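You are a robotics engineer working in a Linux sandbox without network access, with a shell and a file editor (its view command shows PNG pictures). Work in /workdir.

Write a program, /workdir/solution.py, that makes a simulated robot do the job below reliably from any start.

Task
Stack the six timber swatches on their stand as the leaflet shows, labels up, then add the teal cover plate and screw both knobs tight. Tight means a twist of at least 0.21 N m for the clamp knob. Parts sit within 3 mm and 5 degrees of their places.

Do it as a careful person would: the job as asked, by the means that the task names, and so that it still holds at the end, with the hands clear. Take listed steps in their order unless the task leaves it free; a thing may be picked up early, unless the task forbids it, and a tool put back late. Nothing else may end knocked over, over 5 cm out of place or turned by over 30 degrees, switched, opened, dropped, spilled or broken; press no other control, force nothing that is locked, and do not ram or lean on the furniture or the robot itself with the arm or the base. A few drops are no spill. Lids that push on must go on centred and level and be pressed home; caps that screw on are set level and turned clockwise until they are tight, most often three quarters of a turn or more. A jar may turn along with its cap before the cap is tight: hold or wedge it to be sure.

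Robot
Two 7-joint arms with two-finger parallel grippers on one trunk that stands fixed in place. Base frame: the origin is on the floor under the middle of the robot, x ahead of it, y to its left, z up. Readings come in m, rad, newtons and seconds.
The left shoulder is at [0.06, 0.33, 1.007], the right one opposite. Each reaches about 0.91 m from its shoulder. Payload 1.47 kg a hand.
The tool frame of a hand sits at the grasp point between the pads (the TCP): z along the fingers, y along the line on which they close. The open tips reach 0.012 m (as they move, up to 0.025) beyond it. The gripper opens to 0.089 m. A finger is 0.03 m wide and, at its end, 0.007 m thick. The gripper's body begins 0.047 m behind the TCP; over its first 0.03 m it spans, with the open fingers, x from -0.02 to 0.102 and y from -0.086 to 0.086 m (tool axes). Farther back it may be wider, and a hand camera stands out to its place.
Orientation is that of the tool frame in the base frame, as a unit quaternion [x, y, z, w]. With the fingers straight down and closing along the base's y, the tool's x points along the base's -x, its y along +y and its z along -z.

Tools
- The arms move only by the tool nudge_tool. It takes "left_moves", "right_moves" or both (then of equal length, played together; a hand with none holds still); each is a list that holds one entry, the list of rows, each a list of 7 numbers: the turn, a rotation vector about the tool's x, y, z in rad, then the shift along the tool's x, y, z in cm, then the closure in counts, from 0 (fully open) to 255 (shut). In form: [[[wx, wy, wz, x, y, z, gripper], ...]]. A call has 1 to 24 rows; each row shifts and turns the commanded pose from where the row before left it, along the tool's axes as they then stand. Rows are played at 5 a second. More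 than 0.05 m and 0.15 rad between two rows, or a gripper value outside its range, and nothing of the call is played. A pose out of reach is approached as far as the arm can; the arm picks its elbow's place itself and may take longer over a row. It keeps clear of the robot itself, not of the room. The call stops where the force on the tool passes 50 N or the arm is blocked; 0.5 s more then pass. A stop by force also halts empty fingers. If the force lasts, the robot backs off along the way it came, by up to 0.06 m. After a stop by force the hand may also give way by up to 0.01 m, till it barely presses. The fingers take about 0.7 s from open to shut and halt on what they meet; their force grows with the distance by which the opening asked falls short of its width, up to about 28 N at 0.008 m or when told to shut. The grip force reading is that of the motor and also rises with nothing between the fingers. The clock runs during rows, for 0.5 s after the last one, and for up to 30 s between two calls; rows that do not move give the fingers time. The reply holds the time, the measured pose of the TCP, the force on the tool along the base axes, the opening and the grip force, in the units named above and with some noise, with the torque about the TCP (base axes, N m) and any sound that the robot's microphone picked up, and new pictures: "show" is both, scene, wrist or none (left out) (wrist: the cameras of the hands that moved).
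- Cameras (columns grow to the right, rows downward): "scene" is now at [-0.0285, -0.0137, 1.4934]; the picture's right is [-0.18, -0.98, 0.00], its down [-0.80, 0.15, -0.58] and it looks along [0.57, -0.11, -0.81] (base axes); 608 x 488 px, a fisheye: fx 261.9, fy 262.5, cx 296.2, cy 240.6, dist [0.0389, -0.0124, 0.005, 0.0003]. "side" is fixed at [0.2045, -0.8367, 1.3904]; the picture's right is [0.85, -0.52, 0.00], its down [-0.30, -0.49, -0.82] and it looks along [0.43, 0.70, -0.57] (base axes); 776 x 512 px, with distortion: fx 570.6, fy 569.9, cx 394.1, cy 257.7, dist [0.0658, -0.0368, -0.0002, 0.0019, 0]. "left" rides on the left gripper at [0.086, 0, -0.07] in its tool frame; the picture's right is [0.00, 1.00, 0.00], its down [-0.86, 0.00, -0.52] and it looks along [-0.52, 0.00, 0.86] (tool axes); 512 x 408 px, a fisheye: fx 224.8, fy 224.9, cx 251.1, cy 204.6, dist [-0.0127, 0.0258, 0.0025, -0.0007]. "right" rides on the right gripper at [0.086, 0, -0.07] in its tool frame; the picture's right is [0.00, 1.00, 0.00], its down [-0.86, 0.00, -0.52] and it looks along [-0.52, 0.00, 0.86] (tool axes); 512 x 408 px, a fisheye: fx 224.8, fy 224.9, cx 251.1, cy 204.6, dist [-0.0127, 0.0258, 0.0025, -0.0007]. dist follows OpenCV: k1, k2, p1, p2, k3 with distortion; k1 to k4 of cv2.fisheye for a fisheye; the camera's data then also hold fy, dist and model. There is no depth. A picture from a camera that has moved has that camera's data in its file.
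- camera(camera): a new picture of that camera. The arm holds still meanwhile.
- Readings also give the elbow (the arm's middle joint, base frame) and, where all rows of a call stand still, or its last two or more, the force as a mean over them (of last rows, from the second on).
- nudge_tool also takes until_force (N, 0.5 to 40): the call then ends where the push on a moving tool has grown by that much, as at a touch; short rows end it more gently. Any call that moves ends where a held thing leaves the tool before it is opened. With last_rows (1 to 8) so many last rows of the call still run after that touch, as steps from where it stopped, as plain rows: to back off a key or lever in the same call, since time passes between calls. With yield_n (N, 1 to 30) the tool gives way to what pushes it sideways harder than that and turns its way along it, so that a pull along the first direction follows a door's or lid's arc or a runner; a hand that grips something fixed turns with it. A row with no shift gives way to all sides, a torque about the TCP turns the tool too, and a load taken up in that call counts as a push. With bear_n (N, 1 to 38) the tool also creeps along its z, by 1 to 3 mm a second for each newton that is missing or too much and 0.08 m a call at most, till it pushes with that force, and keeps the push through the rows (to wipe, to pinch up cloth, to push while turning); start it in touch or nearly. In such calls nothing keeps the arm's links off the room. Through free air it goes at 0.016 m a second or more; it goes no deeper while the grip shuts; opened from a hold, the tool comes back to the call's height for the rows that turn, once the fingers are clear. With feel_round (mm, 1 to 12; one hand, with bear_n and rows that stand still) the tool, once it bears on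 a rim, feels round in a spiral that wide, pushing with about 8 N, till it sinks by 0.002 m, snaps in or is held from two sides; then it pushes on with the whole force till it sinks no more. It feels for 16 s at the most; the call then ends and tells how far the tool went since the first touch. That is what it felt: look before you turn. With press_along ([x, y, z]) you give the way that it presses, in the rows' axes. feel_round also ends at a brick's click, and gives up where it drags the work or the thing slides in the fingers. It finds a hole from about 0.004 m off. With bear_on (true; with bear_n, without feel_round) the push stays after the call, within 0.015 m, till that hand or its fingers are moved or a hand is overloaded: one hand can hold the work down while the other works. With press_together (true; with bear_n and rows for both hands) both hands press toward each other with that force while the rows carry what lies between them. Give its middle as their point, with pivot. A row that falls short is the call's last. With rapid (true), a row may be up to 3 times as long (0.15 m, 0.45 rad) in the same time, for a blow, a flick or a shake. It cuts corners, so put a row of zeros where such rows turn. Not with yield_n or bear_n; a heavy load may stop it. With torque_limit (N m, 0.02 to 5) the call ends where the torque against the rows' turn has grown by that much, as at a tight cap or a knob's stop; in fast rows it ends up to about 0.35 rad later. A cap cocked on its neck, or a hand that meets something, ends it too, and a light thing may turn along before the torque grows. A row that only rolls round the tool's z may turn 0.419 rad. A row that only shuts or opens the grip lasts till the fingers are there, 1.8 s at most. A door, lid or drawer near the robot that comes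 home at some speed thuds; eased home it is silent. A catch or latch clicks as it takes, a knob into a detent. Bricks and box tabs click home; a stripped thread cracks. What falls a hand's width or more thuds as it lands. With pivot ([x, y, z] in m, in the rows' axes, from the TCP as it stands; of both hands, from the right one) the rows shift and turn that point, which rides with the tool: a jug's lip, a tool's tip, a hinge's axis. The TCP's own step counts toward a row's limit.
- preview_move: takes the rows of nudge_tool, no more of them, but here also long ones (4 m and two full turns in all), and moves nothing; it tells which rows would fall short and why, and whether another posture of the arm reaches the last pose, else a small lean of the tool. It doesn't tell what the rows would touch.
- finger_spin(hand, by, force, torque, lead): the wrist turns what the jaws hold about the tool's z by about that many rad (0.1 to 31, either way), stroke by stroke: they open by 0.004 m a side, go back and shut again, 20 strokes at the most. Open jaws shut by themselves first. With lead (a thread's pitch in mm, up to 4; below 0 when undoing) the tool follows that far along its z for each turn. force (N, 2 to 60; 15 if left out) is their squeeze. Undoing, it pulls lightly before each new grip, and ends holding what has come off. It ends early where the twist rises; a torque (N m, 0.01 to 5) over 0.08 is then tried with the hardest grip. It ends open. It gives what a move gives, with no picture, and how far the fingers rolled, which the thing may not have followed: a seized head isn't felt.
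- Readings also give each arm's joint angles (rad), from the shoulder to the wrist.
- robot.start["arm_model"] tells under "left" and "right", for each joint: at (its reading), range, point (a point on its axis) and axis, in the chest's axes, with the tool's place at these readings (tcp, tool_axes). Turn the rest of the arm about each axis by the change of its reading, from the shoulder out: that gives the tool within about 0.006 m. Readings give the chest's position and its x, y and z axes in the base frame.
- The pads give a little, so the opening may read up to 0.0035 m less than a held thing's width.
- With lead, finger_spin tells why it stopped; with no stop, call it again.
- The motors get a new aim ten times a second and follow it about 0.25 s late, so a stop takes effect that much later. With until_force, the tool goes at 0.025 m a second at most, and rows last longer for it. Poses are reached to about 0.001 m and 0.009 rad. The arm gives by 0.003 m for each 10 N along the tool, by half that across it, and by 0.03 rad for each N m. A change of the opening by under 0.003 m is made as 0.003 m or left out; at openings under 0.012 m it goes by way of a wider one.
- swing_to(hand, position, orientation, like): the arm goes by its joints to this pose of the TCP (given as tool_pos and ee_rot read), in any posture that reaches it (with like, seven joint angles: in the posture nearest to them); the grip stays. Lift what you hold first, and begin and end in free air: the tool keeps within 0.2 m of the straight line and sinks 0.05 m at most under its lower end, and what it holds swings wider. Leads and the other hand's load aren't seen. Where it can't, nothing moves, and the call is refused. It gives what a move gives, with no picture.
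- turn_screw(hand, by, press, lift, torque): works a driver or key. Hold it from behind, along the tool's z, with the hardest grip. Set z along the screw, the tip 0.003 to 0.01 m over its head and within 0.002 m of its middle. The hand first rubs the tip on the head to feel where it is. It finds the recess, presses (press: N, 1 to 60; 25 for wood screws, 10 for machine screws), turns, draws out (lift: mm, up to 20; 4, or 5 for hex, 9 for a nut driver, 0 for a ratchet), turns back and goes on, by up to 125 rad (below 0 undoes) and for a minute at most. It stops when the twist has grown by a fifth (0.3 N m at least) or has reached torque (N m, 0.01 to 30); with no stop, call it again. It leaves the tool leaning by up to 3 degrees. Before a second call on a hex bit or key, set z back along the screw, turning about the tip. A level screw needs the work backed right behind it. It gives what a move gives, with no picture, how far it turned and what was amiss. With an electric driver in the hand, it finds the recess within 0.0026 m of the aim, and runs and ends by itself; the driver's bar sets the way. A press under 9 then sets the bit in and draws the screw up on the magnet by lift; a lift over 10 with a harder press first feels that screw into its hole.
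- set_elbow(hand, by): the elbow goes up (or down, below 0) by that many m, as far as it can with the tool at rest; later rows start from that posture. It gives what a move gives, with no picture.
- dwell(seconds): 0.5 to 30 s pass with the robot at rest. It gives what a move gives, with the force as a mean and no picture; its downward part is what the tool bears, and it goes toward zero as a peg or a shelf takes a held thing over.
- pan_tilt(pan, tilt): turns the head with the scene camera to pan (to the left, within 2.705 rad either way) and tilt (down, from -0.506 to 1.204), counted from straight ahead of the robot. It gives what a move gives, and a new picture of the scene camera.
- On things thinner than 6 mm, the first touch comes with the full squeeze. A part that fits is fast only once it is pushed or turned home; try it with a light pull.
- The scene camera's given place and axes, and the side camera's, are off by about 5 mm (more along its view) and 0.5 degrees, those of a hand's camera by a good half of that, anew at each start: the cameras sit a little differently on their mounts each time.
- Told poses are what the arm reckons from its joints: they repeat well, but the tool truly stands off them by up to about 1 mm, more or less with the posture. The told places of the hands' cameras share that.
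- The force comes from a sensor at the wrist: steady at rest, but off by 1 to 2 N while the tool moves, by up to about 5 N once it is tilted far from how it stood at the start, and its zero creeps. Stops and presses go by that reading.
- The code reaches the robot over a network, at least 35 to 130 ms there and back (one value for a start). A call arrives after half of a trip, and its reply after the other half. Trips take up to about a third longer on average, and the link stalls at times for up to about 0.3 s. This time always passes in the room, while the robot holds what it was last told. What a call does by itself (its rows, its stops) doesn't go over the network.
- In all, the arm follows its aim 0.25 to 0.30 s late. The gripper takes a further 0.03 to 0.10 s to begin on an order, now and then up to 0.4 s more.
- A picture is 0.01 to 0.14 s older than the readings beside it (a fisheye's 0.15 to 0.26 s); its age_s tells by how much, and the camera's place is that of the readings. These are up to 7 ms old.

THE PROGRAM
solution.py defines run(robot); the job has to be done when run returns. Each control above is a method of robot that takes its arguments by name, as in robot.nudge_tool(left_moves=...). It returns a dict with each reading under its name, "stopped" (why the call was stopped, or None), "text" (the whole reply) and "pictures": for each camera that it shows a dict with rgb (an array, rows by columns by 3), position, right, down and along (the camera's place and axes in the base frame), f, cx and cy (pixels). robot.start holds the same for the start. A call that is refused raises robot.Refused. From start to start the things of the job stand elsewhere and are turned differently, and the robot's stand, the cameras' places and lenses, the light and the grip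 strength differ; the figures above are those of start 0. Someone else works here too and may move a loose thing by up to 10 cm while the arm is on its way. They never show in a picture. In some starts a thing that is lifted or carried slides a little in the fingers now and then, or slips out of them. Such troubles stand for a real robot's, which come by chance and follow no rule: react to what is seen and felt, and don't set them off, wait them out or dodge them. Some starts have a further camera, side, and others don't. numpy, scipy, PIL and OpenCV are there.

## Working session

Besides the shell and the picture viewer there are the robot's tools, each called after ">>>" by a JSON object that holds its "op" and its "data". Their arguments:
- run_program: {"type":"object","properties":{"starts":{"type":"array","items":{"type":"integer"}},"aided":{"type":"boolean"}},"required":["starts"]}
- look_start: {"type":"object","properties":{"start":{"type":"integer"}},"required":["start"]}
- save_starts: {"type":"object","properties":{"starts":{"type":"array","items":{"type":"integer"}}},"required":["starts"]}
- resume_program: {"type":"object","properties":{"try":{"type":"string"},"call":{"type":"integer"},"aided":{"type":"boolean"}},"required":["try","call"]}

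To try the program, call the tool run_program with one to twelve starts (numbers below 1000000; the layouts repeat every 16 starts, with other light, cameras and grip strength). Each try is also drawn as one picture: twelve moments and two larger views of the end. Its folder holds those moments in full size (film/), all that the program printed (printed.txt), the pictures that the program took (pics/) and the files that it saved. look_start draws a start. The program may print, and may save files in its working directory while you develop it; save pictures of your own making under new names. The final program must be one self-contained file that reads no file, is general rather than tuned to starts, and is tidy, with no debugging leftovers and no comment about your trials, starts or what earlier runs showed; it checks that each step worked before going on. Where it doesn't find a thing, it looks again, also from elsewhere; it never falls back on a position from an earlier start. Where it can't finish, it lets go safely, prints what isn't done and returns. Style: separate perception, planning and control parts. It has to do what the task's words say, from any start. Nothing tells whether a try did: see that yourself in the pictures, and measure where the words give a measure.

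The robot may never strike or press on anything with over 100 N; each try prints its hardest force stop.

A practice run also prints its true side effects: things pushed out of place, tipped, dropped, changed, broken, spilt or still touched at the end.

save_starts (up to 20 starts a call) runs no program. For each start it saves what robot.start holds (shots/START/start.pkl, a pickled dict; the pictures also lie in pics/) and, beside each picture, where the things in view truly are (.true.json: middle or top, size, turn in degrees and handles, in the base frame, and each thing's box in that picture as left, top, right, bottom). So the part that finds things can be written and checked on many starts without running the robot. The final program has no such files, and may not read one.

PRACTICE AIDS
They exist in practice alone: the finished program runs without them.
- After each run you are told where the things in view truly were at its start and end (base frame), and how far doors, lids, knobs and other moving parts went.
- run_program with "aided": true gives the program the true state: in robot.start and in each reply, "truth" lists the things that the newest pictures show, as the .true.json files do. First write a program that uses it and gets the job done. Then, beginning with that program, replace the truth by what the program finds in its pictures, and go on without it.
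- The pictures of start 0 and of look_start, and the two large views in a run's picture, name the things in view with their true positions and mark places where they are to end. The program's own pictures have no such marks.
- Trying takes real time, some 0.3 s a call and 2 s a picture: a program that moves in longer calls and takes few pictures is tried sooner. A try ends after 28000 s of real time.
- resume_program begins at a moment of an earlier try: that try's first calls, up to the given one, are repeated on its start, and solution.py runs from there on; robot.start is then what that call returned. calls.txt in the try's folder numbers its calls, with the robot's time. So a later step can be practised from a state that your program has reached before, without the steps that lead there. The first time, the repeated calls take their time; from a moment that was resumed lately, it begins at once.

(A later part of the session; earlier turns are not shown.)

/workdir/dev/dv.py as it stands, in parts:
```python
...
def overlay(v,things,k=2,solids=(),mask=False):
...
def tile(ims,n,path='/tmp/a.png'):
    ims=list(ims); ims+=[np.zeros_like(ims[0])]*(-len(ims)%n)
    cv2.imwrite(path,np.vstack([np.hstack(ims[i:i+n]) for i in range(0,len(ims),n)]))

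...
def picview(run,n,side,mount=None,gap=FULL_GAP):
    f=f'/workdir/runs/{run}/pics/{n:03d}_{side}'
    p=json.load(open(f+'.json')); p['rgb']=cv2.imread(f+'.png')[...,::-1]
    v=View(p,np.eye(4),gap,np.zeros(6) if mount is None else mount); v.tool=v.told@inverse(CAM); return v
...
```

```bash
cd /workdir/dev; sed -n 48,84p ../runs/032_start406/log.txt | cut -c1-230; cat > t40.py <<'E'
from dv import *
run='031_start406'
tile([overlay(picview(run,n,'right'),{},k=1.3) for n in (54,65,68,79)],2)
E
python t40.py; sed -n 36,66p ../runs/031_start406/calls.txt | awk '{printf "%s:%s ",$1,$2}'
```

```text
[44 104]     r [ 0.7594 -0.0723  0.826 ] d(-0.1 -0.1 -0.6|0 6 0) F [-0.4, -0.1, 0.3] [0.0, -0.03, 0.01] g 0.0276 {'until_force': 4} q [0.4, 0.8, -0.0, 1.5, -0.3, 0.4, 0.5] 
[46 109]     r [ 0.6814 -0.0723  0.826 ] d(-0.2 0.5 -0.2|0 8 0) F [-0.4, -0.2, 0.1] [0.03, -0.04, 0.03] g 0.0  q [0.5, 0.6, -0.1, 1.8, -0.4, 0.2, 0.6] stopped in row 16 (right hand): the held thing left the tool; the commanded pos
[47 110]     r [ 0.6812 -0.0728  0.8261] d(-0.3 0.3 0.4|0 -2 0) F [-0.6, -0.1, 0.0] [0.01, -0.08, 0.01] g 0.0  q [0.5, 0.6, -0.1, 1.8, -0.4, 0.2, 0.6] 
[49 113]     r [ 0.6411 -0.0789  0.8951] d(-0.1 0.2 -0.6|0 -2 0) F [-0.8, -0.5, 0.0] [0.05, -0.11, 0.04] g 0.0281  q [0.5, 0.4, -0.1, 2.0, -0.4, 0.3, 0.6] 
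[51 115] unconfirmed stand holeE:20/0.75 labelE:20/0.80 mark:28/0.79 side:100/0.02 stud:28/0.00
[51 115] found stand [ 0.7292 -0.1028  0.755 ] T(-0.8 -0.8 0.1)
[51 115] drag [-0.0295  0.0052  0.    ] [] -0.0006
[52 118]     r [ 0.6803 -0.0838  0.8953] d(0.1 -0.1 -0.1|4 0 2) F [-1.4, -0.3, -0.1] [0.02, -0.16, 0.0] g 0.0883  q [0.3, 0.5, 0.1, 1.9, -0.2, 0.3, 0.2] 
[53 119] confirm stand d(-0.2 0.2 -0.4|0 -0 0) holeE:20/0.90 labelE:20/1.00 mark:28/1.00 side:90/1.00 stud:28/0.93 T(-0.7 -0.5 0.1)
[54 120]     r [ 0.6922 -0.0794  0.8733] d(0.1 0.6 0.2|2 -4 2) F [-0.4, -0.4, 0.0] [0.04, -0.05, 0.03] g 0.0276  q [0.3, 0.5, 0.1, 1.8, -0.2, 0.3, 0.2] 
[55 123]     r [ 0.7182 -0.0704  0.8256] d(0.4 -0.3 0.1|2 -4 2) F [-0.3, -0.4, -0.2] [0.04, -0.05, 0.04] g 0.0276 {'until_force': 4} q [0.3, 0.7, 0.1, 1.7, -0.2, 0.2, 0.2] 
[57 126]     r [ 0.6808 -0.0638  0.8256] d(-0.3 7.4 3.1|-8 -4 9) F [7.7, -3.9, 0.0] [-0.01, -0.09, -0.04] g 0.0076  q [0.4, 0.6, 0.0, 1.8, -0.2, 0.2, 0.3] 
[57 126] SHORT right joints allow a turn about the tool's z of: [3.665, -3.84] ['stopped', 'text', 'time', "right joints allow a turn about the tool's z of", 'chest position', 'chest axes', 'head pan, tilt', 'truth', 'pictures']
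[58 127]     r [ 0.6844 -0.0704  0.8228] d(0.0 0.0 -0.0|0 -2 0) F [-0.3, -0.7, 0.0] [0.01, 0.02, 0.02] g 0.0076  q [0.4, 0.6, 0.0, 1.8, -0.2, 0.2, 0.3] 
[60 130]     r [ 0.6466 -0.0828  0.8922] d(0.2 0.4 -0.7|0 -2 0) F [-0.2, -0.2, -0.2] [0.03, -0.05, 0.03] g 0.0283  q [0.3, 0.4, 0.1, 2.0, -0.2, 0.3, 0.3] 
[62 132] confirm stand d(4.4 5.8 0.2|1 0 9) holeE:20/0.85 labelE:20/1.00 mark:28/1.00 side:100/1.00 stud:28/0.94 T(-0.4 0.2 -0.4)
[63 136]     r [ 0.7096 -0.0979  0.8928] d(0.1 0.3 0.0|-2 1 -1) F [0.0, -0.2, -0.3] [0.03, 0.0, 0.02] g 0.0888  q [0.4, 0.9, -0.2, 0.9, 0.1, 1.3, 1.4] 
[64 138] confirm stand d(0.0 0.9 -0.2|-0 -1 -0) holeE:20/0.90 labelE:20/1.00 mark:28/0.63 side:100/1.00 stud:56/0.77 T(0.5 0.6 -0.4)
[65 141]     r [ 0.7175 -0.3946  0.8844] d(0.5 -1.1 -0.3|-4 2 -1) F [-0.2, -0.2, -0.1] [0.03, -0.03, 0.02] g 0.064  q [-0.1, 0.7, -0.0, 1.2, 0.0, 1.2, -0.2] 
[66 143]     r [ 0.7175 -0.3946  0.8454] d(0.4 0.3 -1.3|-4 2 1) F [-0.5, -0.4, 0.0] [0.05, -0.08, 0.02] g 0.064  q [-0.1, 0.8, -0.0, 1.3, 0.0, 1.1, -0.2] 
[67 144] confirm ipe d(0.1 0.7 -0.1|-0 0 2) hole:32/1.00 holeE:10/1.00 mark:11/0.91 side:88/0.76 T(0.5 0.7 -0.3)
[68 145]     r [ 0.7175 -0.3939  0.7932] d(0.6 0.2 -1.0|-4 2 2) F [-0.2, 0.0, -0.3] [0.01, -0.04, 0.02] g 0.064  q [-0.1, 0.8, -0.0, 1.3, 0.0, 1.0, -0.2] 
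[69 146] still ipe d(0.4 -0.5 0.5|-0 -1 -0) 0.92 1.00
[70 148]     r [ 0.7175 -0.3939  0.7652] d(-0.1 0.2 -1.1|-4 2 2) F [0.1, -0.3, -0.1] [0.03, 0.01, 0.01] g 0.064 {'until_force': 4} q [-0.1, 0.9, -0.0, 1.3, 0.0, 0.9, -0.2] 
[71 150]     r [ 0.7175 -0.3939  0.7652] d(-0.3 0.2 -0.6|-4 2 2) F [-0.1, -0.2, 0.2] [0.03, -0.01, 0.02] g 0.064  q [-0.1, 0.9, -0.0, 1.3, 0.0, 0.9, -0.2] 
[72 152] gripped ipe 0.0499 [-0.3, -0.2, 0.5] d(-0.3 0.3 -0.7|-6 2 2)
[73 153] held ipe d(-0.0 0.0 0.8|-0 1 -0) 1.00 1.00 hole:32/1.00 holeE:10/1.00 labelE:10/1.00 mark:11/1.00 side:48/1.00
[74 154]     r [ 0.7175 -0.3939  0.7952] d(-0.1 -0.0 -1.2|-4 2 2) F [0.1, -0.5, -1.7] [0.07, 0.0, 0.0] g 0.0499  q [-0.1, 0.8, -0.0, 1.3, 0.0, 1.0, -0.2] 
[75 155]     r [ 0.7175 -0.3939  0.8054] d(-0.6 -0.1 0.3|-4 0 2) F [-0.4, -0.5, -1.9] [0.07, -0.04, 0.01] g 0.0499  q [-0.1, 0.8, -0.0, 1.3, 0.0, 1.0, -0.2] 
[76 157]     r [ 0.6206 -0.1414  0.8054] d(2.6 1.0 -1.2|-4 0 -3) F [-0.4, -1.5, -1.5] [0.17, -0.06, 0.01] g 0.0499  q [0.5, 0.6, -0.2, 1.7, 0.1, 0.9, 1.4] 
[77 159]     r [ 0.6206 -0.1414  0.8864] d(0.7 0.1 -0.7|-4 0 -3) F [-0.4, -0.4, -0.8] [0.05, -0.08, 0.01] g 0.0499  q [0.5, 0.5, -0.2, 1.6, 0.1, 1.0, 1.4] 
[78 160] held ipe d(-0.1 0.0 -0.1|0 1 0) 0.98 0.98 hole:32/1.00 holeE:10/1.00 labelE:10/0.90 mark:11/1.00 side:48/0.98
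[78 160] staging d(0.1 -0.2 0.3|-0 0 -1) holeE:5/1.00 labelE:16/1.00 mark:22/0.91 side:50/0.94 stud:37/0.92
[79 161]     r [ 0.7116 -0.0999  0.8835] d(0.6 0.1 -0.2|-4 -1 -3) F [0.1, -0.2, -1.3] [0.02, 0.0, 0.02] g 0.0499  q [0.4, 0.9, -0.2, 0.9, 0.1, 1.3, 1.4] 
[80 162] held ipe d(0.2 0.0 0.3|-0 1 -0) 1.00 1.00 hole:32/1.00 holeE:10/1.00 labelE:10/1.00 mark:11/1.00 side:47/1.00
[81 164]     r [ 0.7115 -0.0998  0.8753] d(-0.1 0.1 -0.8|-4 -1 -3) F [-0.4, -0.3, -1.6] [0.04, -0.06, 0.02] g 0.0499  q [0.4, 0.9, -0.2, 0.9, 0.1, 1.3, 1.4] 
[82 166]     r [ 0.7115 -0.0998  0.8753] d(-0.1 0.1 -0.4|-4 -1 -3) F [-0.5, -0.2, -1.4] [0.02, -0.08, 0.02] g 0.0499  q [0.4, 0.9, -0.2, 0.9, 0.1, 1.3, 1.4] 
36:89.2 37:90.3 38:91.4 39:93.1 40:96.6 41:97.6 42:98.7 43:100.3 44:103.2 45:104.5 46:108.0 47:108.9 48:109.9 49:111.4 50:112.6 51:113.7 52:116.3 53:117.4 54:119.0 55:121.8 56:122.9 57:125.3 58:126.1 59:127.2 60:128.6 61:129.9 62:130.9 63:134.9 64:135.9 65:139.4 66:140.6 
```

View /tmp/a.png

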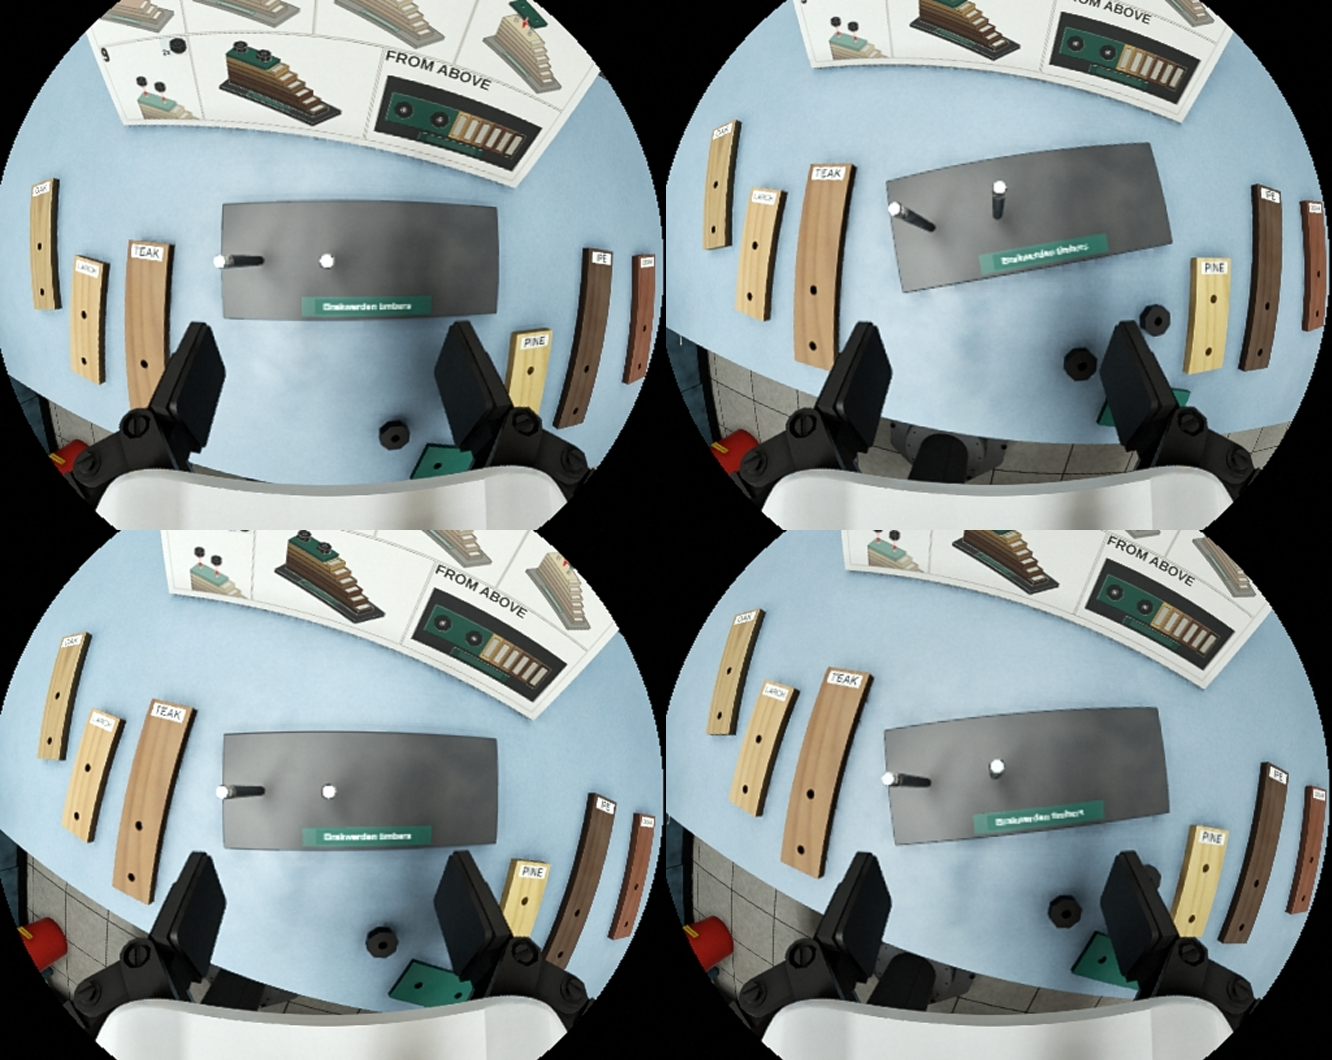

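>>> {"op": "run_program", "data": {"starts": [410,508,509,510,511,512,513,514,515,516,517,518], "aided": true}}

```text
start 410: the program ran to its end; ended at 1324 s after 573 calls; force stops 0; side effects: none; picture: runs/033_start410/film.png
truly, at the start (base frame, m): swatch stand middle [0.735, -0.116, 0.793], turned -93.0 degrees; ipe swatch middle [0.675, -0.4, 0.746], turned -6.0 degrees; teak swatch middle [0.696, 0.076, 0.746], turned 4.0 degrees; cedar swatch middle [0.816, -0.518, 0.746], turned -16.0 degrees; oak swatch middle [0.698, 0.282, 0.746], turned -30.0 degrees; larch swatch middle [0.688, 0.158, 0.746], turned -2.0 degrees; pine swatch middle [0.641, -0.307, 0.746], turned 5.0 degrees; cover plate middle [0.59, -0.065, 0.744], turned -103.0 degrees; clamp knob middle [0.644, -0.153, 0.748], turned -103.0 degrees; clamp knob middle [0.571, -0.216, 0.748], turned -75.0 degrees
truly, at the end (base frame, m): swatch stand middle [0.725, -0.122, 0.793], turned -94.0 degrees; ipe swatch middle [0.725, -0.121, 0.759], turned -94.0 degrees; teak swatch middle [0.726, -0.111, 0.771], turned -94.0 degrees; cedar swatch middle [0.727, -0.1, 0.783], turned -94.0 degrees; oak swatch middle [0.726, -0.091, 0.795], turned -94.0 degrees; larch swatch middle [0.728, -0.08, 0.807], turned -94.0 degrees; pine swatch middle [0.728, -0.071, 0.819], turned -94.0 degrees; cover plate middle [0.73, -0.06, 0.828], turned 86.0 degrees; clamp knob middle [0.727, -0.088, 0.841], turned 81.0 degrees; clamp knob middle [0.731, -0.032, 0.841], turned 85.0 degrees
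Setback: the cedar slipped out of the fingers.
The first knob took a twist of 0.28 N m.
The second knob took a twist of 0.29 N m.
The stack is built and both knobs are tight.

start 508: the program ran to its end; ended at 1259 s after 554 calls; force stops 0; side effects: none; picture: runs/033_start508/film.png
truly, at the start (base frame, m): swatch stand middle [0.756, -0.101, 0.793], turned -79.0 degrees; ipe swatch middle [0.668, -0.405, 0.746], turned 4.0 degrees; teak swatch middle [0.66, 0.102, 0.746], turned 0.0 degrees; cedar swatch middle [0.745, -0.524, 0.746], turned -28.0 degrees; oak swatch middle [0.723, 0.287, 0.746], turned -18.0 degrees; larch swatch middle [0.687, 0.186, 0.746], turned 9.0 degrees; pine swatch middle [0.731, -0.311, 0.746], turned 21.0 degrees; cover plate middle [0.602, -0.018, 0.744], turned -99.0 degrees; clamp knob middle [0.65, -0.148, 0.748], turned -87.0 degrees; clamp knob middle [0.618, -0.209, 0.748], turned -103.0 degrees
truly, at the end (base frame, m): swatch stand middle [0.742, -0.083, 0.793], turned -79.0 degrees; ipe swatch middle [0.741, -0.082, 0.759], turned -79.0 degrees; teak swatch middle [0.74, -0.072, 0.771], turned -79.0 degrees; cedar swatch middle [0.739, -0.061, 0.783], turned -78.0 degrees; oak swatch middle [0.736, -0.052, 0.795], turned -78.0 degrees; larch swatch middle [0.734, -0.043, 0.807], turned -78.0 degrees; pine swatch middle [0.732, -0.032, 0.819], turned -79.0 degrees; cover plate middle [0.729, -0.023, 0.828], turned -78.0 degrees; clamp knob middle [0.724, 0.005, 0.841], turned 111.0 degrees; clamp knob middle [0.735, -0.05, 0.841], turned 145.0 degrees
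The first knob took a twist of 0.28 N m.
The second knob took a twist of 0.30 N m.
The stack is built and both knobs are tight.

start 509: the program ran to its end; ended at 1186 s after 506 calls; force stops 0; side effects: none; picture: runs/033_start509/film.png
truly, at the start (base frame, m): swatch stand middle [0.768, -0.136, 0.793], turned -80.0 degrees; ipe swatch middle [0.712, -0.381, 0.746], turned -2.0 degrees; teak swatch middle [0.662, 0.095, 0.746], turned -7.0 degrees; cedar swatch middle [0.664, -0.512, 0.746], turned -3.0 degrees; oak swatch middle [0.678, 0.274, 0.746], turned 12.0 degrees; larch swatch middle [0.732, 0.18, 0.746], turned 4.0 degrees; pine swatch middle [0.733, -0.31, 0.746], turned 1.0 degrees; cover plate middle [0.621, -0.049, 0.744], turned -82.0 degrees; clamp knob middle [0.604, -0.138, 0.748], turned -68.0 degrees; clamp knob middle [0.606, -0.232, 0.748], turned -56.0 degrees
truly, at the end (base frame, m): swatch stand middle [0.755, -0.114, 0.793], turned -79.0 degrees; ipe swatch middle [0.755, -0.112, 0.759], turned -79.0 degrees; teak swatch middle [0.753, -0.103, 0.771], turned -79.0 degrees; cedar swatch middle [0.751, -0.092, 0.783], turned -79.0 degrees; oak swatch middle [0.749, -0.082, 0.795], turned -79.0 degrees; larch swatch middle [0.747, -0.073, 0.807], turned -79.0 degrees; pine swatch middle [0.745, -0.063, 0.819], turned -79.0 degrees; cover plate middle [0.743, -0.053, 0.829], turned -79.0 degrees; clamp knob middle [0.738, -0.025, 0.841], turned 45.0 degrees; clamp knob middle [0.749, -0.08, 0.841], turned -152.0 degrees
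The first knob took a twist of 0.29 N m.
The second knob took a twist of 0.26 N m.
The stack is built and both knobs are tight.

start 510: the program ran to its end; ended at 1212 s after 563 calls; force stops 0; side effects: none; picture: runs/033_start510/film.png
truly, at the start (base frame, m): swatch stand middle [0.787, -0.105, 0.793], turned -89.0 degrees; ipe swatch middle [0.666, -0.404, 0.746], turned 5.0 degrees; teak swatch middle [0.664, 0.081, 0.746], turned 0.0 degrees; cedar swatch middle [0.747, -0.496, 0.746], turned 3.0 degrees; oak swatch middle [0.677, 0.288, 0.746], turned 25.0 degrees; larch swatch middle [0.625, 0.159, 0.746], turned -7.0 degrees; pine swatch middle [0.614, -0.304, 0.746], turned -15.0 degrees; cover plate middle [0.589, -0.027, 0.744], turned -104.0 degrees; clamp knob middle [0.604, -0.146, 0.748], turned -110.0 degrees; clamp knob middle [0.572, -0.223, 0.748], turned -67.0 degrees
truly, at the end (base frame, m): swatch stand middle [0.782, -0.131, 0.793], turned -90.0 degrees; ipe swatch middle [0.782, -0.129, 0.759], turned -90.0 degrees; teak swatch middle [0.782, -0.119, 0.771], turned -90.0 degrees; cedar swatch middle [0.781, -0.108, 0.783], turned -90.0 degrees; oak swatch middle [0.781, -0.099, 0.795], turned -89.0 degrees; larch swatch middle [0.782, -0.089, 0.807], turned -90.0 degrees; pine swatch middle [0.781, -0.079, 0.819], turned -89.0 degrees; cover plate middle [0.781, -0.069, 0.829], turned 90.0 degrees; clamp knob middle [0.782, -0.097, 0.841], turned -34.0 degrees; clamp knob middle [0.781, -0.041, 0.841], turned 139.0 degrees
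Setback: the oak slipped out of the fingers.
The first knob took a twist of 0.25 N m.
Setback: the fingers missed the second knob.
The second knob took a twist of 0.29 N m.
The stack is built and both knobs are tight.

start 511: the program ran to its end; ended at 1287 s after 571 calls; force stops 0; side effects: none; picture: runs/033_start511/film.png
truly, at the start (base frame, m): swatch stand middle [0.761, -0.128, 0.793], turned -96.0 degrees; ipe swatch middle [0.666, -0.398, 0.746], turned -7.0 degrees; teak swatch middle [0.68, 0.085, 0.746], turned -6.0 degrees; cedar swatch middle [0.747, -0.53, 0.746], turned 0.0 degrees; oak swatch middle [0.708, 0.289, 0.746], turned -3.0 degrees; larch swatch middle [0.653, 0.163, 0.746], turned 0.0 degrees; pine swatch middle [0.711, -0.298, 0.746], turned -1.0 degrees; cover plate middle [0.572, -0.108, 0.744], turned -88.0 degrees; clamp knob middle [0.642, -0.13, 0.748], turned -62.0 degrees; clamp knob middle [0.648, -0.215, 0.748], turned -78.0 degrees
truly, at the end (base frame, m): swatch stand middle [0.755, -0.117, 0.793], turned -98.0 degrees; ipe swatch middle [0.756, -0.116, 0.759], turned -99.0 degrees; teak swatch middle [0.757, -0.106, 0.771], turned -98.0 degrees; cedar swatch middle [0.759, -0.096, 0.783], turned -98.0 degrees; oak swatch middle [0.76, -0.086, 0.795], turned -99.0 degrees; larch swatch middle [0.762, -0.076, 0.807], turned -98.0 degrees; pine swatch middle [0.763, -0.065, 0.819], turned -98.0 degrees; cover plate middle [0.764, -0.057, 0.828], turned -99.0 degrees; clamp knob middle [0.768, -0.028, 0.841], turned -172.0 degrees; clamp knob middle [0.76, -0.084, 0.841], turned 121.0 degrees
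Setback: the fingers missed the teak.
The first knob took a twist of 0.29 N m.
The second knob took a twist of 0.30 N m.
The stack is built and both knobs are tight.

start 512: the program ran to its end; ended at 1212 s after 513 calls; force stops 0; side effects: none; picture: runs/033_start512/film.png
truly, at the start (base frame, m): swatch stand middle [0.74, -0.137, 0.793], turned -88.0 degrees; ipe swatch middle [0.718, -0.402, 0.746], turned 5.0 degrees; teak swatch middle [0.738, 0.084, 0.746], turned -5.0 degrees; cedar swatch middle [0.716, -0.503, 0.746], turned -16.0 degrees; oak swatch middle [0.678, 0.28, 0.746], turned 19.0 degrees; larch swatch middle [0.773, 0.178, 0.746], turned -6.0 degrees; pine swatch middle [0.698, -0.314, 0.746], turned -2.0 degrees; cover plate middle [0.622, -0.04, 0.744], turned -91.0 degrees; clamp knob middle [0.629, -0.156, 0.748], turned -95.0 degrees; clamp knob middle [0.6, -0.235, 0.748], turned -107.0 degrees
truly, at the end (base frame, m): swatch stand middle [0.735, -0.131, 0.793], turned -89.0 degrees; ipe swatch middle [0.735, -0.129, 0.759], turned -88.0 degrees; teak swatch middle [0.734, -0.12, 0.771], turned -89.0 degrees; cedar swatch middle [0.735, -0.109, 0.783], turned -88.0 degrees; oak swatch middle [0.734, -0.1, 0.795], turned -89.0 degrees; larch swatch middle [0.735, -0.09, 0.807], turned -88.0 degrees; pine swatch middle [0.734, -0.079, 0.819], turned -88.0 degrees; cover plate middle [0.734, -0.07, 0.829], turned 92.0 degrees; clamp knob middle [0.734, -0.097, 0.841], turned 107.0 degrees; clamp knob middle [0.733, -0.041, 0.841], turned -113.0 degrees
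The first knob took a twist of 0.29 N m.
The second knob took a twist of 0.30 N m.
The stack is built and both knobs are tight.

start 513: the program ran to its end; ended at 1307 s after 559 calls; force stops 0; side effects: none; picture: runs/033_start513/film.png
truly, at the start (base frame, m): swatch stand middle [0.734, -0.115, 0.793], turned -88.0 degrees; ipe swatch middle [0.761, -0.411, 0.746], turned 1.0 degrees; teak swatch middle [0.647, 0.1, 0.746], turned 2.0 degrees; cedar swatch middle [0.74, -0.507, 0.746], turned -6.0 degrees; oak swatch middle [0.658, 0.287, 0.746], turned -8.0 degrees; larch swatch middle [0.777, 0.181, 0.746], turned -3.0 degrees; pine swatch middle [0.642, -0.305, 0.746], turned 4.0 degrees; cover plate middle [0.583, -0.053, 0.744], turned -86.0 degrees; clamp knob middle [0.619, -0.139, 0.748], turned -99.0 degrees; clamp knob middle [0.64, -0.211, 0.748], turned -65.0 degrees
truly, at the end (base frame, m): swatch stand middle [0.729, -0.104, 0.793], turned -87.0 degrees; ipe swatch middle [0.73, -0.103, 0.759], turned -87.0 degrees; teak swatch middle [0.728, -0.093, 0.771], turned -87.0 degrees; cedar swatch middle [0.727, -0.082, 0.783], turned -89.0 degrees; oak swatch middle [0.727, -0.072, 0.795], turned -87.0 degrees; larch swatch middle [0.728, -0.062, 0.807], turned -87.0 degrees; pine swatch middle [0.726, -0.053, 0.819], turned -88.0 degrees; cover plate middle [0.726, -0.042, 0.829], turned 92.0 degrees; clamp knob middle [0.725, -0.014, 0.841], turned 112.0 degrees; clamp knob middle [0.727, -0.07, 0.841], turned 140.0 degrees
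The first knob took a twist of 0.28 N m.
The second knob took a twist of 0.30 N m.
The stack is built and both knobs are tight.

start 514: the program ran to its end; ended at 1297 s after 556 calls; force stops 0; side effects: none; picture: runs/033_start514/film.png
truly, at the start (base frame, m): swatch stand middle [0.776, -0.113, 0.793], turned -75.0 degrees; ipe swatch middle [0.753, -0.405, 0.746], turned -2.0 degrees; teak swatch middle [0.666, 0.093, 0.746], turned 5.0 degrees; cedar swatch middle [0.649, -0.518, 0.746], turned 6.0 degrees; oak swatch middle [0.752, 0.295, 0.746], turned -26.0 degrees; larch swatch middle [0.741, 0.183, 0.746], turned 7.0 degrees; pine swatch middle [0.678, -0.313, 0.746], turned 7.0 degrees; cover plate middle [0.581, -0.054, 0.744], turned -91.0 degrees; clamp knob middle [0.647, -0.153, 0.748], turned -78.0 degrees; clamp knob middle [0.61, -0.235, 0.748], turned -92.0 degrees
truly, at the end (base frame, m): swatch stand middle [0.758, -0.074, 0.793], turned -73.0 degrees; ipe swatch middle [0.757, -0.072, 0.759], turned -73.0 degrees; teak swatch middle [0.755, -0.062, 0.771], turned -73.0 degrees; cedar swatch middle [0.752, -0.052, 0.783], turned -73.0 degrees; oak swatch middle [0.748, -0.043, 0.795], turned -73.0 degrees; larch swatch middle [0.746, -0.034, 0.807], turned -73.0 degrees; pine swatch middle [0.743, -0.024, 0.819], turned -73.0 degrees; cover plate middle [0.739, -0.014, 0.829], turned -73.0 degrees; clamp knob middle [0.731, 0.012, 0.841], turned 167.0 degrees; clamp knob middle [0.748, -0.041, 0.841], turned 127.0 degrees
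Setback: the fingers missed the cover.
Setback: the oak slipped out of the fingers.
Setback: the oak slipped out of the fingers.
The first knob took a twist of 0.30 N m.
The second knob took a twist of 0.30 N m.
The stack is built and both knobs are tight.

start 515: the program ran to its end; ended at 1386 s after 615 calls; force stops 0; side effects: none; picture: runs/033_start515/film.png
truly, at the start (base frame, m): swatch stand middle [0.751, -0.092, 0.793], turned -92.0 degrees; ipe swatch middle [0.753, -0.4, 0.746], turned -1.0 degrees; teak swatch middle [0.718, 0.084, 0.746], turned -2.0 degrees; cedar swatch middle [0.742, -0.528, 0.746], turned 1.0 degrees; oak swatch middle [0.635, 0.283, 0.746], turned 23.0 degrees; larch swatch middle [0.73, 0.18, 0.746], turned -7.0 degrees; pine swatch middle [0.73, -0.29, 0.746], turned 29.0 degrees; cover plate middle [0.611, -0.016, 0.744], turned -78.0 degrees; clamp knob middle [0.652, -0.162, 0.748], turned -58.0 degrees; clamp knob middle [0.549, -0.114, 0.748], turned -99.0 degrees
truly, at the end (base frame, m): swatch stand middle [0.744, -0.107, 0.793], turned -93.0 degrees; ipe swatch middle [0.744, -0.105, 0.759], turned -93.0 degrees; teak swatch middle [0.745, -0.095, 0.771], turned -93.0 degrees; cedar swatch middle [0.746, -0.085, 0.783], turned -93.0 degrees; oak swatch middle [0.746, -0.076, 0.795], turned -93.0 degrees; larch swatch middle [0.747, -0.066, 0.807], turned -94.0 degrees; pine swatch middle [0.747, -0.054, 0.819], turned -93.0 degrees; cover plate middle [0.747, -0.045, 0.829], turned 87.0 degrees; clamp knob middle [0.749, -0.017, 0.841], turned 147.0 degrees; clamp knob middle [0.746, -0.073, 0.841], turned 96.0 degrees
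Setback: the larch slipped out of the fingers.
Setback: the cover slipped out of the fingers.
The first knob took a twist of 0.29 N m.
The second knob took a twist of 0.28 N m.
The stack is built and both knobs are tight.

start 516: the program ran to its end; ended at 1327 s after 597 calls; force stops 0; side effects: none; picture: runs/033_start516/film.png
truly, at the start (base frame, m): swatch stand middle [0.772, -0.126, 0.793], turned -110.0 degrees; ipe swatch middle [0.768, -0.408, 0.746], turned 1.0 degrees; teak swatch middle [0.71, 0.081, 0.746], turned 11.0 degrees; cedar swatch middle [0.713, -0.526, 0.746], turned -17.0 degrees; oak swatch middle [0.698, 0.296, 0.746], turned 8.0 degrees; larch swatch middle [0.68, 0.197, 0.746], turned 6.0 degrees; pine swatch middle [0.661, -0.31, 0.746], turned -9.0 degrees; cover plate middle [0.631, -0.048, 0.744], turned -95.0 degrees; clamp knob middle [0.63, -0.148, 0.748], turned -86.0 degrees; clamp knob middle [0.642, -0.221, 0.748], turned -118.0 degrees
truly, at the end (base frame, m): swatch stand middle [0.759, -0.145, 0.793], turned -112.0 degrees; ipe swatch middle [0.76, -0.144, 0.759], turned -112.0 degrees; teak swatch middle [0.763, -0.134, 0.771], turned -112.0 degrees; cedar swatch middle [0.768, -0.125, 0.783], turned -112.0 degrees; oak swatch middle [0.772, -0.115, 0.795], turned -111.0 degrees; larch swatch middle [0.775, -0.106, 0.807], turned -112.0 degrees; pine swatch middle [0.778, -0.097, 0.819], turned -112.0 degrees; cover plate middle [0.782, -0.087, 0.829], turned -112.0 degrees; clamp knob middle [0.793, -0.061, 0.841], turned 47.0 degrees; clamp knob middle [0.772, -0.113, 0.841], turned 75.0 degrees
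Setback: the fingers missed the teak.
The first knob took a twist of 0.29 N m.
The second knob took a twist of 0.29 N m.
The stack is built and both knobs are tight.

start 517: the program ran to its end; ended at 1310 s after 559 calls; force stops 0; side effects: none; picture: runs/033_start517/film.png
truly, at the start (base frame, m): swatch stand middle [0.785, -0.134, 0.793], turned -104.0 degrees; ipe swatch middle [0.689, -0.385, 0.746], turned 2.0 degrees; teak swatch middle [0.716, 0.069, 0.746], turned 9.0 degrees; cedar swatch middle [0.724, -0.468, 0.746], turned -1.0 degrees; oak swatch middle [0.654, 0.279, 0.746], turned 11.0 degrees; larch swatch middle [0.749, 0.166, 0.746], turned 11.0 degrees; pine swatch middle [0.733, -0.31, 0.746], turned 1.0 degrees; cover plate middle [0.602, -0.056, 0.744], turned -94.0 degrees; clamp knob middle [0.672, -0.149, 0.748], turned -91.0 degrees; clamp knob middle [0.653, -0.211, 0.748], turned -112.0 degrees
truly, at the end (base frame, m): swatch stand middle [0.772, -0.139, 0.793], turned -108.0 degrees; ipe swatch middle [0.773, -0.138, 0.759], turned -108.0 degrees; teak swatch middle [0.776, -0.128, 0.771], turned -108.0 degrees; cedar swatch middle [0.78, -0.118, 0.783], turned -107.0 degrees; oak swatch middle [0.781, -0.109, 0.795], turned -108.0 degrees; larch swatch middle [0.785, -0.1, 0.807], turned -108.0 degrees; pine swatch middle [0.788, -0.09, 0.819], turned -108.0 degrees; cover plate middle [0.791, -0.081, 0.829], turned 72.0 degrees; clamp knob middle [0.8, -0.053, 0.841], turned 104.0 degrees; clamp knob middle [0.783, -0.107, 0.841], turned 95.0 degrees
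Setback: the fingers missed the teak.
The first knob took a twist of 0.29 N m.
The second knob took a twist of 0.28 N m.
The stack is built and both knobs are tight.

start 518: the program ran to its end; ended at 1252 s after 534 calls; force stops 0; side effects: none; picture: runs/033_start518/film.png
truly, at the start (base frame, m): swatch stand middle [0.765, -0.106, 0.793], turned -81.0 degrees; ipe swatch middle [0.712, -0.395, 0.746], turned 5.0 degrees; teak swatch middle [0.652, 0.095, 0.746], turned 2.0 degrees; cedar swatch middle [0.747, -0.519, 0.746], turned 12.0 degrees; oak swatch middle [0.728, 0.28, 0.746], turned 12.0 degrees; larch swatch middle [0.654, 0.184, 0.746], turned -3.0 degrees; pine swatch middle [0.661, -0.302, 0.746], turned 9.0 degrees; cover plate middle [0.62, -0.013, 0.744], turned -82.0 degrees; clamp knob middle [0.604, -0.161, 0.748], turned -102.0 degrees; clamp knob middle [0.651, -0.228, 0.748], turned -97.0 degrees
truly, at the end (base frame, m): swatch stand middle [0.753, -0.097, 0.793], turned -83.0 degrees; ipe swatch middle [0.753, -0.096, 0.759], turned -83.0 degrees; teak swatch middle [0.752, -0.086, 0.771], turned -83.0 degrees; cedar swatch middle [0.751, -0.075, 0.783], turned -83.0 degrees; oak swatch middle [0.749, -0.066, 0.795], turned -83.0 degrees; larch swatch middle [0.748, -0.055, 0.807], turned -83.0 degrees; pine swatch middle [0.747, -0.046, 0.819], turned -83.0 degrees; cover plate middle [0.746, -0.036, 0.828], turned 97.0 degrees; clamp knob middle [0.742, -0.008, 0.841], turned 150.0 degrees; clamp knob middle [0.749, -0.063, 0.841], turned 138.0 degrees
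The first knob took a twist of 0.29 N m.
The second knob took a twist of 0.31 N m.
The stack is built and both knobs are tight.
```

```bash
cd /workdir; grep -h "twists" runs/033_start5{09,10,11}/log.txt | cut -c1-400; echo; grep -E "drag|returned|confirm stand|found stand|track" runs/033_start514/log.txt | cut -c1-150; echo; awk '/\] drag/{buf=""} {buf=buf"\n"$0} /confirm ipe/{print buf; exit}' runs/033_start514/log.txt | cut -c1-200; echo;  awk '/returned/{p=1} p' runs/033_start514/log.txt | cut -c1-200
```

```text
[409 860] twists -0.005 [0.14, 0.06, 0.18, 0.26, 0.2, 0.2, 0.22, 0.18, 0.2, 0.28, 0.26, 0.29, 0.3, 0.28, 0.3] 0.0299 0.0287 [1.5, -2.0, 1.8]
[487 1147] twists 0.02 [0.26, 0.23, 0.18, 0.27, 0.25, 0.25, 0.28, 0.24, 0.16, 0.26] 0.0287 0.0299 [-0.7, 0.0, 1.0]
[446 854] twists 0.03 [0.16, 0.2, 0.2, 0.17, 0.21, 0.22, 0.21, 0.2, 0.19, 0.2, 0.2, 0.13, 0.11, 0.16, 0.03, 0.02, -0.01, -0.05, 0.18, 0.2, 0.29, 0.27, 0.25, 0.2, 0.23, 0.28, 0.25, 0.24, 0.23, 0.12, 0.07, 0.11, 0.15, 0.14, 0.16, 0.07, 0.07, -0.02, 0.15, 0.15, 0.19, 0.23, 0.33, 0.22, 0.23, 0.22, 0.21, 0.14, 0.18, 0.09, 0.1, 0.05, 0.05, -0.05, 0.09, 0.18, 0.23, 0.25, 0.22, 0.21, 0.17, 0.15] 0.0292 0.
[546 1180] twists 0.0125 [0.17, 0.23, 0.25, 0.21, 0.17, 0.26, 0.21, 0.14, 0.06, 0.12, 0.07, -0.03, 0.12, 0.25, 0.31, 0.31, 0.29] 0.0292 0.0288 [4.6, -1.0, 0.5]
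[466 950] twists 0.01 [0.16, 0.24, 0.2, 0.22, 0.21, 0.22, 0.23, 0.26, 0.23, 0.23, 0.23, 0.26, 0.22, 0.22, 0.17, 0.19, 0.16, 0.06, 0.14, 0.25, 0.27, 0.29, 0.3, 0.28] 0.0296 0.0284 [4.0, -1.0, 0.2]
[554 1256] twists 0.0 [0.15, 0.17, 0.21, -0.04, 0.29, 0.01, 0.36, 0.08, 0.33, 0.14, 0.23, 0.27, 0.4, 0.3] 0.0292 0.0296 [-0.2, -0.4, 0.5]

[19 45] found stand [ 0.7756 -0.1132  0.7504] T(-0.4 -0.2 0.2)
[19 45] drag [-0.0788  0.0139  0.    ] ['cover', 'first knob'] -0.0434
[30 78] drag [-0.0846  0.0308  0.    ] ['first knob'] -0.0434
[49 105] drag [-0.0846  0.0308  0.    ] [] -0.0434
[53 112] confirm stand d(-0.7 1.4 0.4|0 0 5) holeE:20/0.90 labelE:20/1.00 mark:28/1.00 side:90/1.00 stud:28/0.93 T(-0.2 1.8 0.2)
[62 130] found stand [ 0.7261 -0.0823  0.7543] T(0.1 1.7 0.3)
[62 130] drag [-0.0295 -0.0052  0.    ] [] -0.0004
[64 133] confirm stand d(-0.2 -0.0 0.2|0 -0 0) holeE:20/0.95 labelE:20/1.00 mark:28/0.93 side:90/1.00 stud:28/0.93 T(0.0 1.9 0.3)
[73 147] confirm stand d(-1.4 7.9 -0.1|0 1 2) holeE:20/0.90 labelE:20/1.00 mark:28/1.00 side:100/1.00 stud:28/0.93 T(-0.3 1.2 -0.0)
[75 152] confirm stand d(0.6 0.0 -0.3|-0 -1 -0) holeE:20/0.95 labelE:20/1.00 mark:28/0.66 side:100/1.00 stud:56/0.84 T(-0.0 0.6 -0.0)
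[103 199] track d(-0.1 -0.1 0.2|0 0 -1) 1
[103 199] confirm stand d(0.0 0.0 0.0|0 -0 0) holeE:8/1.00 labelE:20/1.00 mark:28/0.77 side:100/1.00 stud:52/0.83 T(-0.2 0.7 -0.1)
[151 285] track d(-0.1 0.0 -0.2|0 0 0) 1
[151 285] confirm stand d(0.0 -0.0 -0.0|-0 -0 -0) holeE:8/1.00 labelE:20/1.00 mark:6/0.50 side:100/1.00 stud:44/0.91 T(-0.1 0.7 -0.0)
[176 326] track d(0.1 0.1 -0.1|0 0 0) 1
[176 326] confirm stand d(0.0 0.0 0.0|-0 -0 0) holeE:6/1.00 labelE:20/1.00 mark:6/0.83 side:100/1.00 stud:36/0.97 T(0.0 0.7 -0.0)
[215 394] track d(0.0 0.0 0.0|0 0 0) 0
[264 482] track d(0.5 -0.0 0.1|0 0 -1) 1
[264 482] confirm stand d(-0.0 -0.0 -0.0|0 0 0) holeE:6/1.00 labelE:20/1.00 mark:5/0.80 side:100/1.00 stud:28/1.00 T(0.2 0.2 -0.1)
[314 568] track d(-0.0 0.1 0.0|-0 0 -0) 1
[314 568] confirm stand d(0.0 0.0 0.0|-0 -0 -0) holeE:4/1.00 labelE:20/1.00 mark:4/0.61 side:100/1.00 stud:20/1.00 T(0.1 0.6 -0.0)
[338 606] track d(0.0 0.1 -0.0|0 0 0) 1
[338 606] confirm stand d(-0.0 -0.0 0.0|0 0 -0) holeE:2/1.00 labelE:20/1.00 mark:3/0.67 side:100/1.00 stud:12/1.00 T(0.1 0.6 -0.0)
[366 648] track d(-0.1 0.0 -0.1|-0 0 -0) 1
[366 648] confirm stand d(0.0 0.0 -0.0|-0 0 -0) holeE:1/1.00 labelE:20/1.00 mark:3/0.52 side:100/1.00 stud:8/0.62 T(0.1 0.7 -0.1)
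[393 686] confirm stand d(0.0 -0.1 0.2|-0 0 2) holeE:2/1.00 labelE:20/1.00 mark:4/0.43 side:100/1.00 stud:4/0.50 T(-0.0 1.5 0.1)
[491 1010] confirm stand d(-0.1 -0.1 -0.0|-0 -0 -1) holeE:2/1.00 labelE:20/1.00 mark:3/0.00 side:100/1.00 T(-0.2 1.5 0.0)
[546 1275] found stand [ 0.7059 -0.0809  0.7538] T(-0.1 2.1 0.0)
[546 1275] returned d(-47.4 -59.5 -0.5|-0 -0 242)
[555 1293] found stand [ 0.7577 -0.0717  0.754 ] T(-0.3 2.3 0.2)
[555 1293] returned d(-42.8 -7.2 -0.4|-0 -1 36)


[62 130] drag [-0.0295 -0.0052  0.    ] [] -0.0004
[63 132]     r [ 0.676  -0.067   0.8946] d(-0.2 -0.7 -0.1|1 3 -0) F [-0.4, 0.4, 0.0] [-0.05, -0.05, -0.04] g 0.0885  q [0.2, 0.5, 0.2, 1.9, -0.2, 0.3, 0.2] 
[64 133] confirm stand d(-0.2 -0.0 0.2|0 -0 0) holeE:20/0.95 labelE:20/1.00 mark:28/0.93 side:90/1.00 stud:28/0.93 T(0.0 1.9 0.3)
[65 134]     r [ 0.6873 -0.0618  0.8731] d(0.2 -0.7 -0.0|1 3 0) F [-0.4, 0.0, -0.4] [0.0, -0.07, -0.01] g 0.0285  q [0.2, 0.5, 0.2, 1.8, -0.3, 0.3, 0.2] 
[66 137]     r [ 0.7126 -0.051   0.8255] d(-0.9 -0.6 0.1|-1 1 -0) F [-0.5, 0.2, -0.1] [-0.03, -0.07, -0.03] g 0.0285 {'until_force': 4} q [0.3, 0.7, 0.1, 1.7, -0.3, 0.2, 0.2] 
[68 141]     r [ 0.6752 -0.0576  0.8255] d(-0.5 0.1 3.8|0 3 2) F [6.7, 1.2, -0.1] [-0.06, -0.1, -0.07] g 0.0075  q [0.3, 0.6, 0.1, 1.9, -0.3, 0.2, 0.2] 
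[69 142]     r [ 0.6766 -0.0571  0.8219] d(-0.2 -0.1 -0.1|0 0 0) F [1.2, -1.7, 0.6] [-0.06, -0.04, -0.06] g 0.0075  q [0.3, 0.6, 0.1, 1.9, -0.3, 0.2, 0.2] 
[71 144]     r [ 0.6397 -0.073   0.8911] d(-1.9 -0.6 0.7|0 -0 0) F [-0.5, 0.0, 0.0] [0.0, -0.05, 0.0] g 0.0285  q [0.2, 0.4, 0.2, 2.0, -0.2, 0.2, 0.2] 
[73 147] confirm stand d(-1.4 7.9 -0.1|0 1 2) holeE:20/0.90 labelE:20/1.00 mark:28/1.00 side:100/1.00 stud:28/0.93 T(-0.3 1.2 -0.0)
[74 151]     r [ 0.7057 -0.0809  0.8924] d(-1.4 0.6 0.5|-2 2 0) F [-0.3, 0.1, -0.3] [-0.03, -0.06, 0.0] g 0.0888  q [0.4, 0.9, -0.1, 0.9, 0.1, 1.3, 1.4] 
[75 152] confirm stand d(0.6 0.0 -0.3|-0 -1 -0) holeE:20/0.95 labelE:20/1.00 mark:28/0.66 side:100/1.00 stud:56/0.84 T(-0.0 0.6 -0.0)
[76 156]     r [ 0.7584 -0.4039  0.8839] d(-0.6 -1.1 -0.1|-2 2 4) F [-0.3, -0.3, -0.1] [0.04, -0.05, -0.01] g 0.0639  q [-0.1, 1.0, 0.0, 0.8, -0.0, 1.4, -0.0] 
[77 157]     r [ 0.7584 -0.4039  0.8448] d(-1.1 -0.1 0.5|-2 2 4) F [-0.3, 0.1, -0.1] [-0.01, -0.04, 0.0] g 0.0639  q [-0.1, 1.0, 0.0, 0.9, -0.0, 1.3, -0.0] 
[78 158] confirm ipe d(-0.3 -0.2 -0.2|0 0 -0) hole:32/1.00 holeE:10/1.00 mark:11/0.91 side:88/0.77 T(0.1 1.2 -0.4)

[546 1275] returned d(-47.4 -59.5 -0.5|-0 -0 242)
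[547 1280]     r [ 0.6148 -0.1143  0.8839] d(-0.3 1.4 -0.2|7 2 1) F [-0.4, -0.4, 0.0] [0.06, -0.02, 0.03] g 0.0888  q [-0.1, 0.3, 0.5, 2.3, 0.5, -0.1, -0.6] 
[548 1281]     r [ 0.6148 -0.1143  0.845 ] d(-0.1 0.8 -0.4|7 2 1) F [-0.4, 0.2, 0.3] [-0.04, 0.0, -0.01] g 0.0888  q [-0.1, 0.4, 0.6, 2.3, 0.5, -0.2, -0.7] 
[549 1282]     r [ 0.6514 -0.0941  0.7952] d(0.6 0.7 0.4|4 2 -4) F [-0.5, -0.3, 0.1] [0.04, -0.05, 0.0] g 0.0888  q [0.0, 0.6, 0.4, 2.1, 0.4, -0.3, -0.7] 
[550 1283]     r [ 0.6598 -0.0894  0.7837] d(-0.2 0.7 -0.1|4 2 -4) F [-0.5, -0.3, 0.0] [0.03, -0.03, 0.01] g 0.0888  q [0.1, 0.7, 0.4, 2.0, 0.4, -0.3, -0.7] 
[551 1287]     r [ 0.7289 -0.1083  0.7842] d(-5.9 -7.0 -1.2|28 -8 -22) F [-11.9, 1.9, 0.4] [-0.02, -0.04, 0.52] g 0.0891 {'until_force': 25} q [0.4, 0.8, 0.0, 1.8, 0.6, -0.1, -0.5] 
[551 1287] SHORT right joints allow a turn about the tool's z of: [4.189, -4.363] ['stopped', 'text', 'time', "right joints allow a turn about the tool's z of", 'chest position', 'chest axes', 'head p
[552 1288]     r [ 0.6793 -0.1218  0.8454] d(0.2 0.6 0.3|4 -2 -1) F [-0.5, -0.4, -0.2] [0.04, -0.03, 0.04] g 0.0888  q [0.5, 0.5, -0.1, 2.0, 0.7, -0.1, -0.5] 
[553 1290]     r [ 0.6793 -0.1218  0.8839] d(0.3 0.3 -0.4|4 -2 -1) F [-0.5, -0.2, -0.4] [0.03, -0.07, 0.02] g 0.0888  q [0.6, 0.5, -0.2, 2.0, 0.6, -0.0, -0.4] 
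[554 1292]     r [ 0.7184 -0.1287  0.9   ] d(0.4 0.5 0.1|2 0 -2) F [-0.5, 0.1, -0.1] [0.01, -0.06, 0.0] g 0.0888  q [0.5, 0.9, -0.5, 0.9, 0.4, 1.4, -0.2] 
[555 1293] found stand [ 0.7577 -0.0717  0.754 ] T(-0.3 2.3 0.2)
[555 1293] returned d(-42.8 -7.2 -0.4|-0 -1 36)
[556 1297]     r [ 0.42 -0.42  1.02] d(2.1 0.9 0.4|0 4 -4) F [-0.3, -0.3, 0.2] [0.07, -0.03, 0.0] g 0.0888  q [0.6, -0.5, -0.7, 2.2, -0.3, 1.3, 0.0] 
[556 1297] >> The stack is built and both knobs are tight.
```

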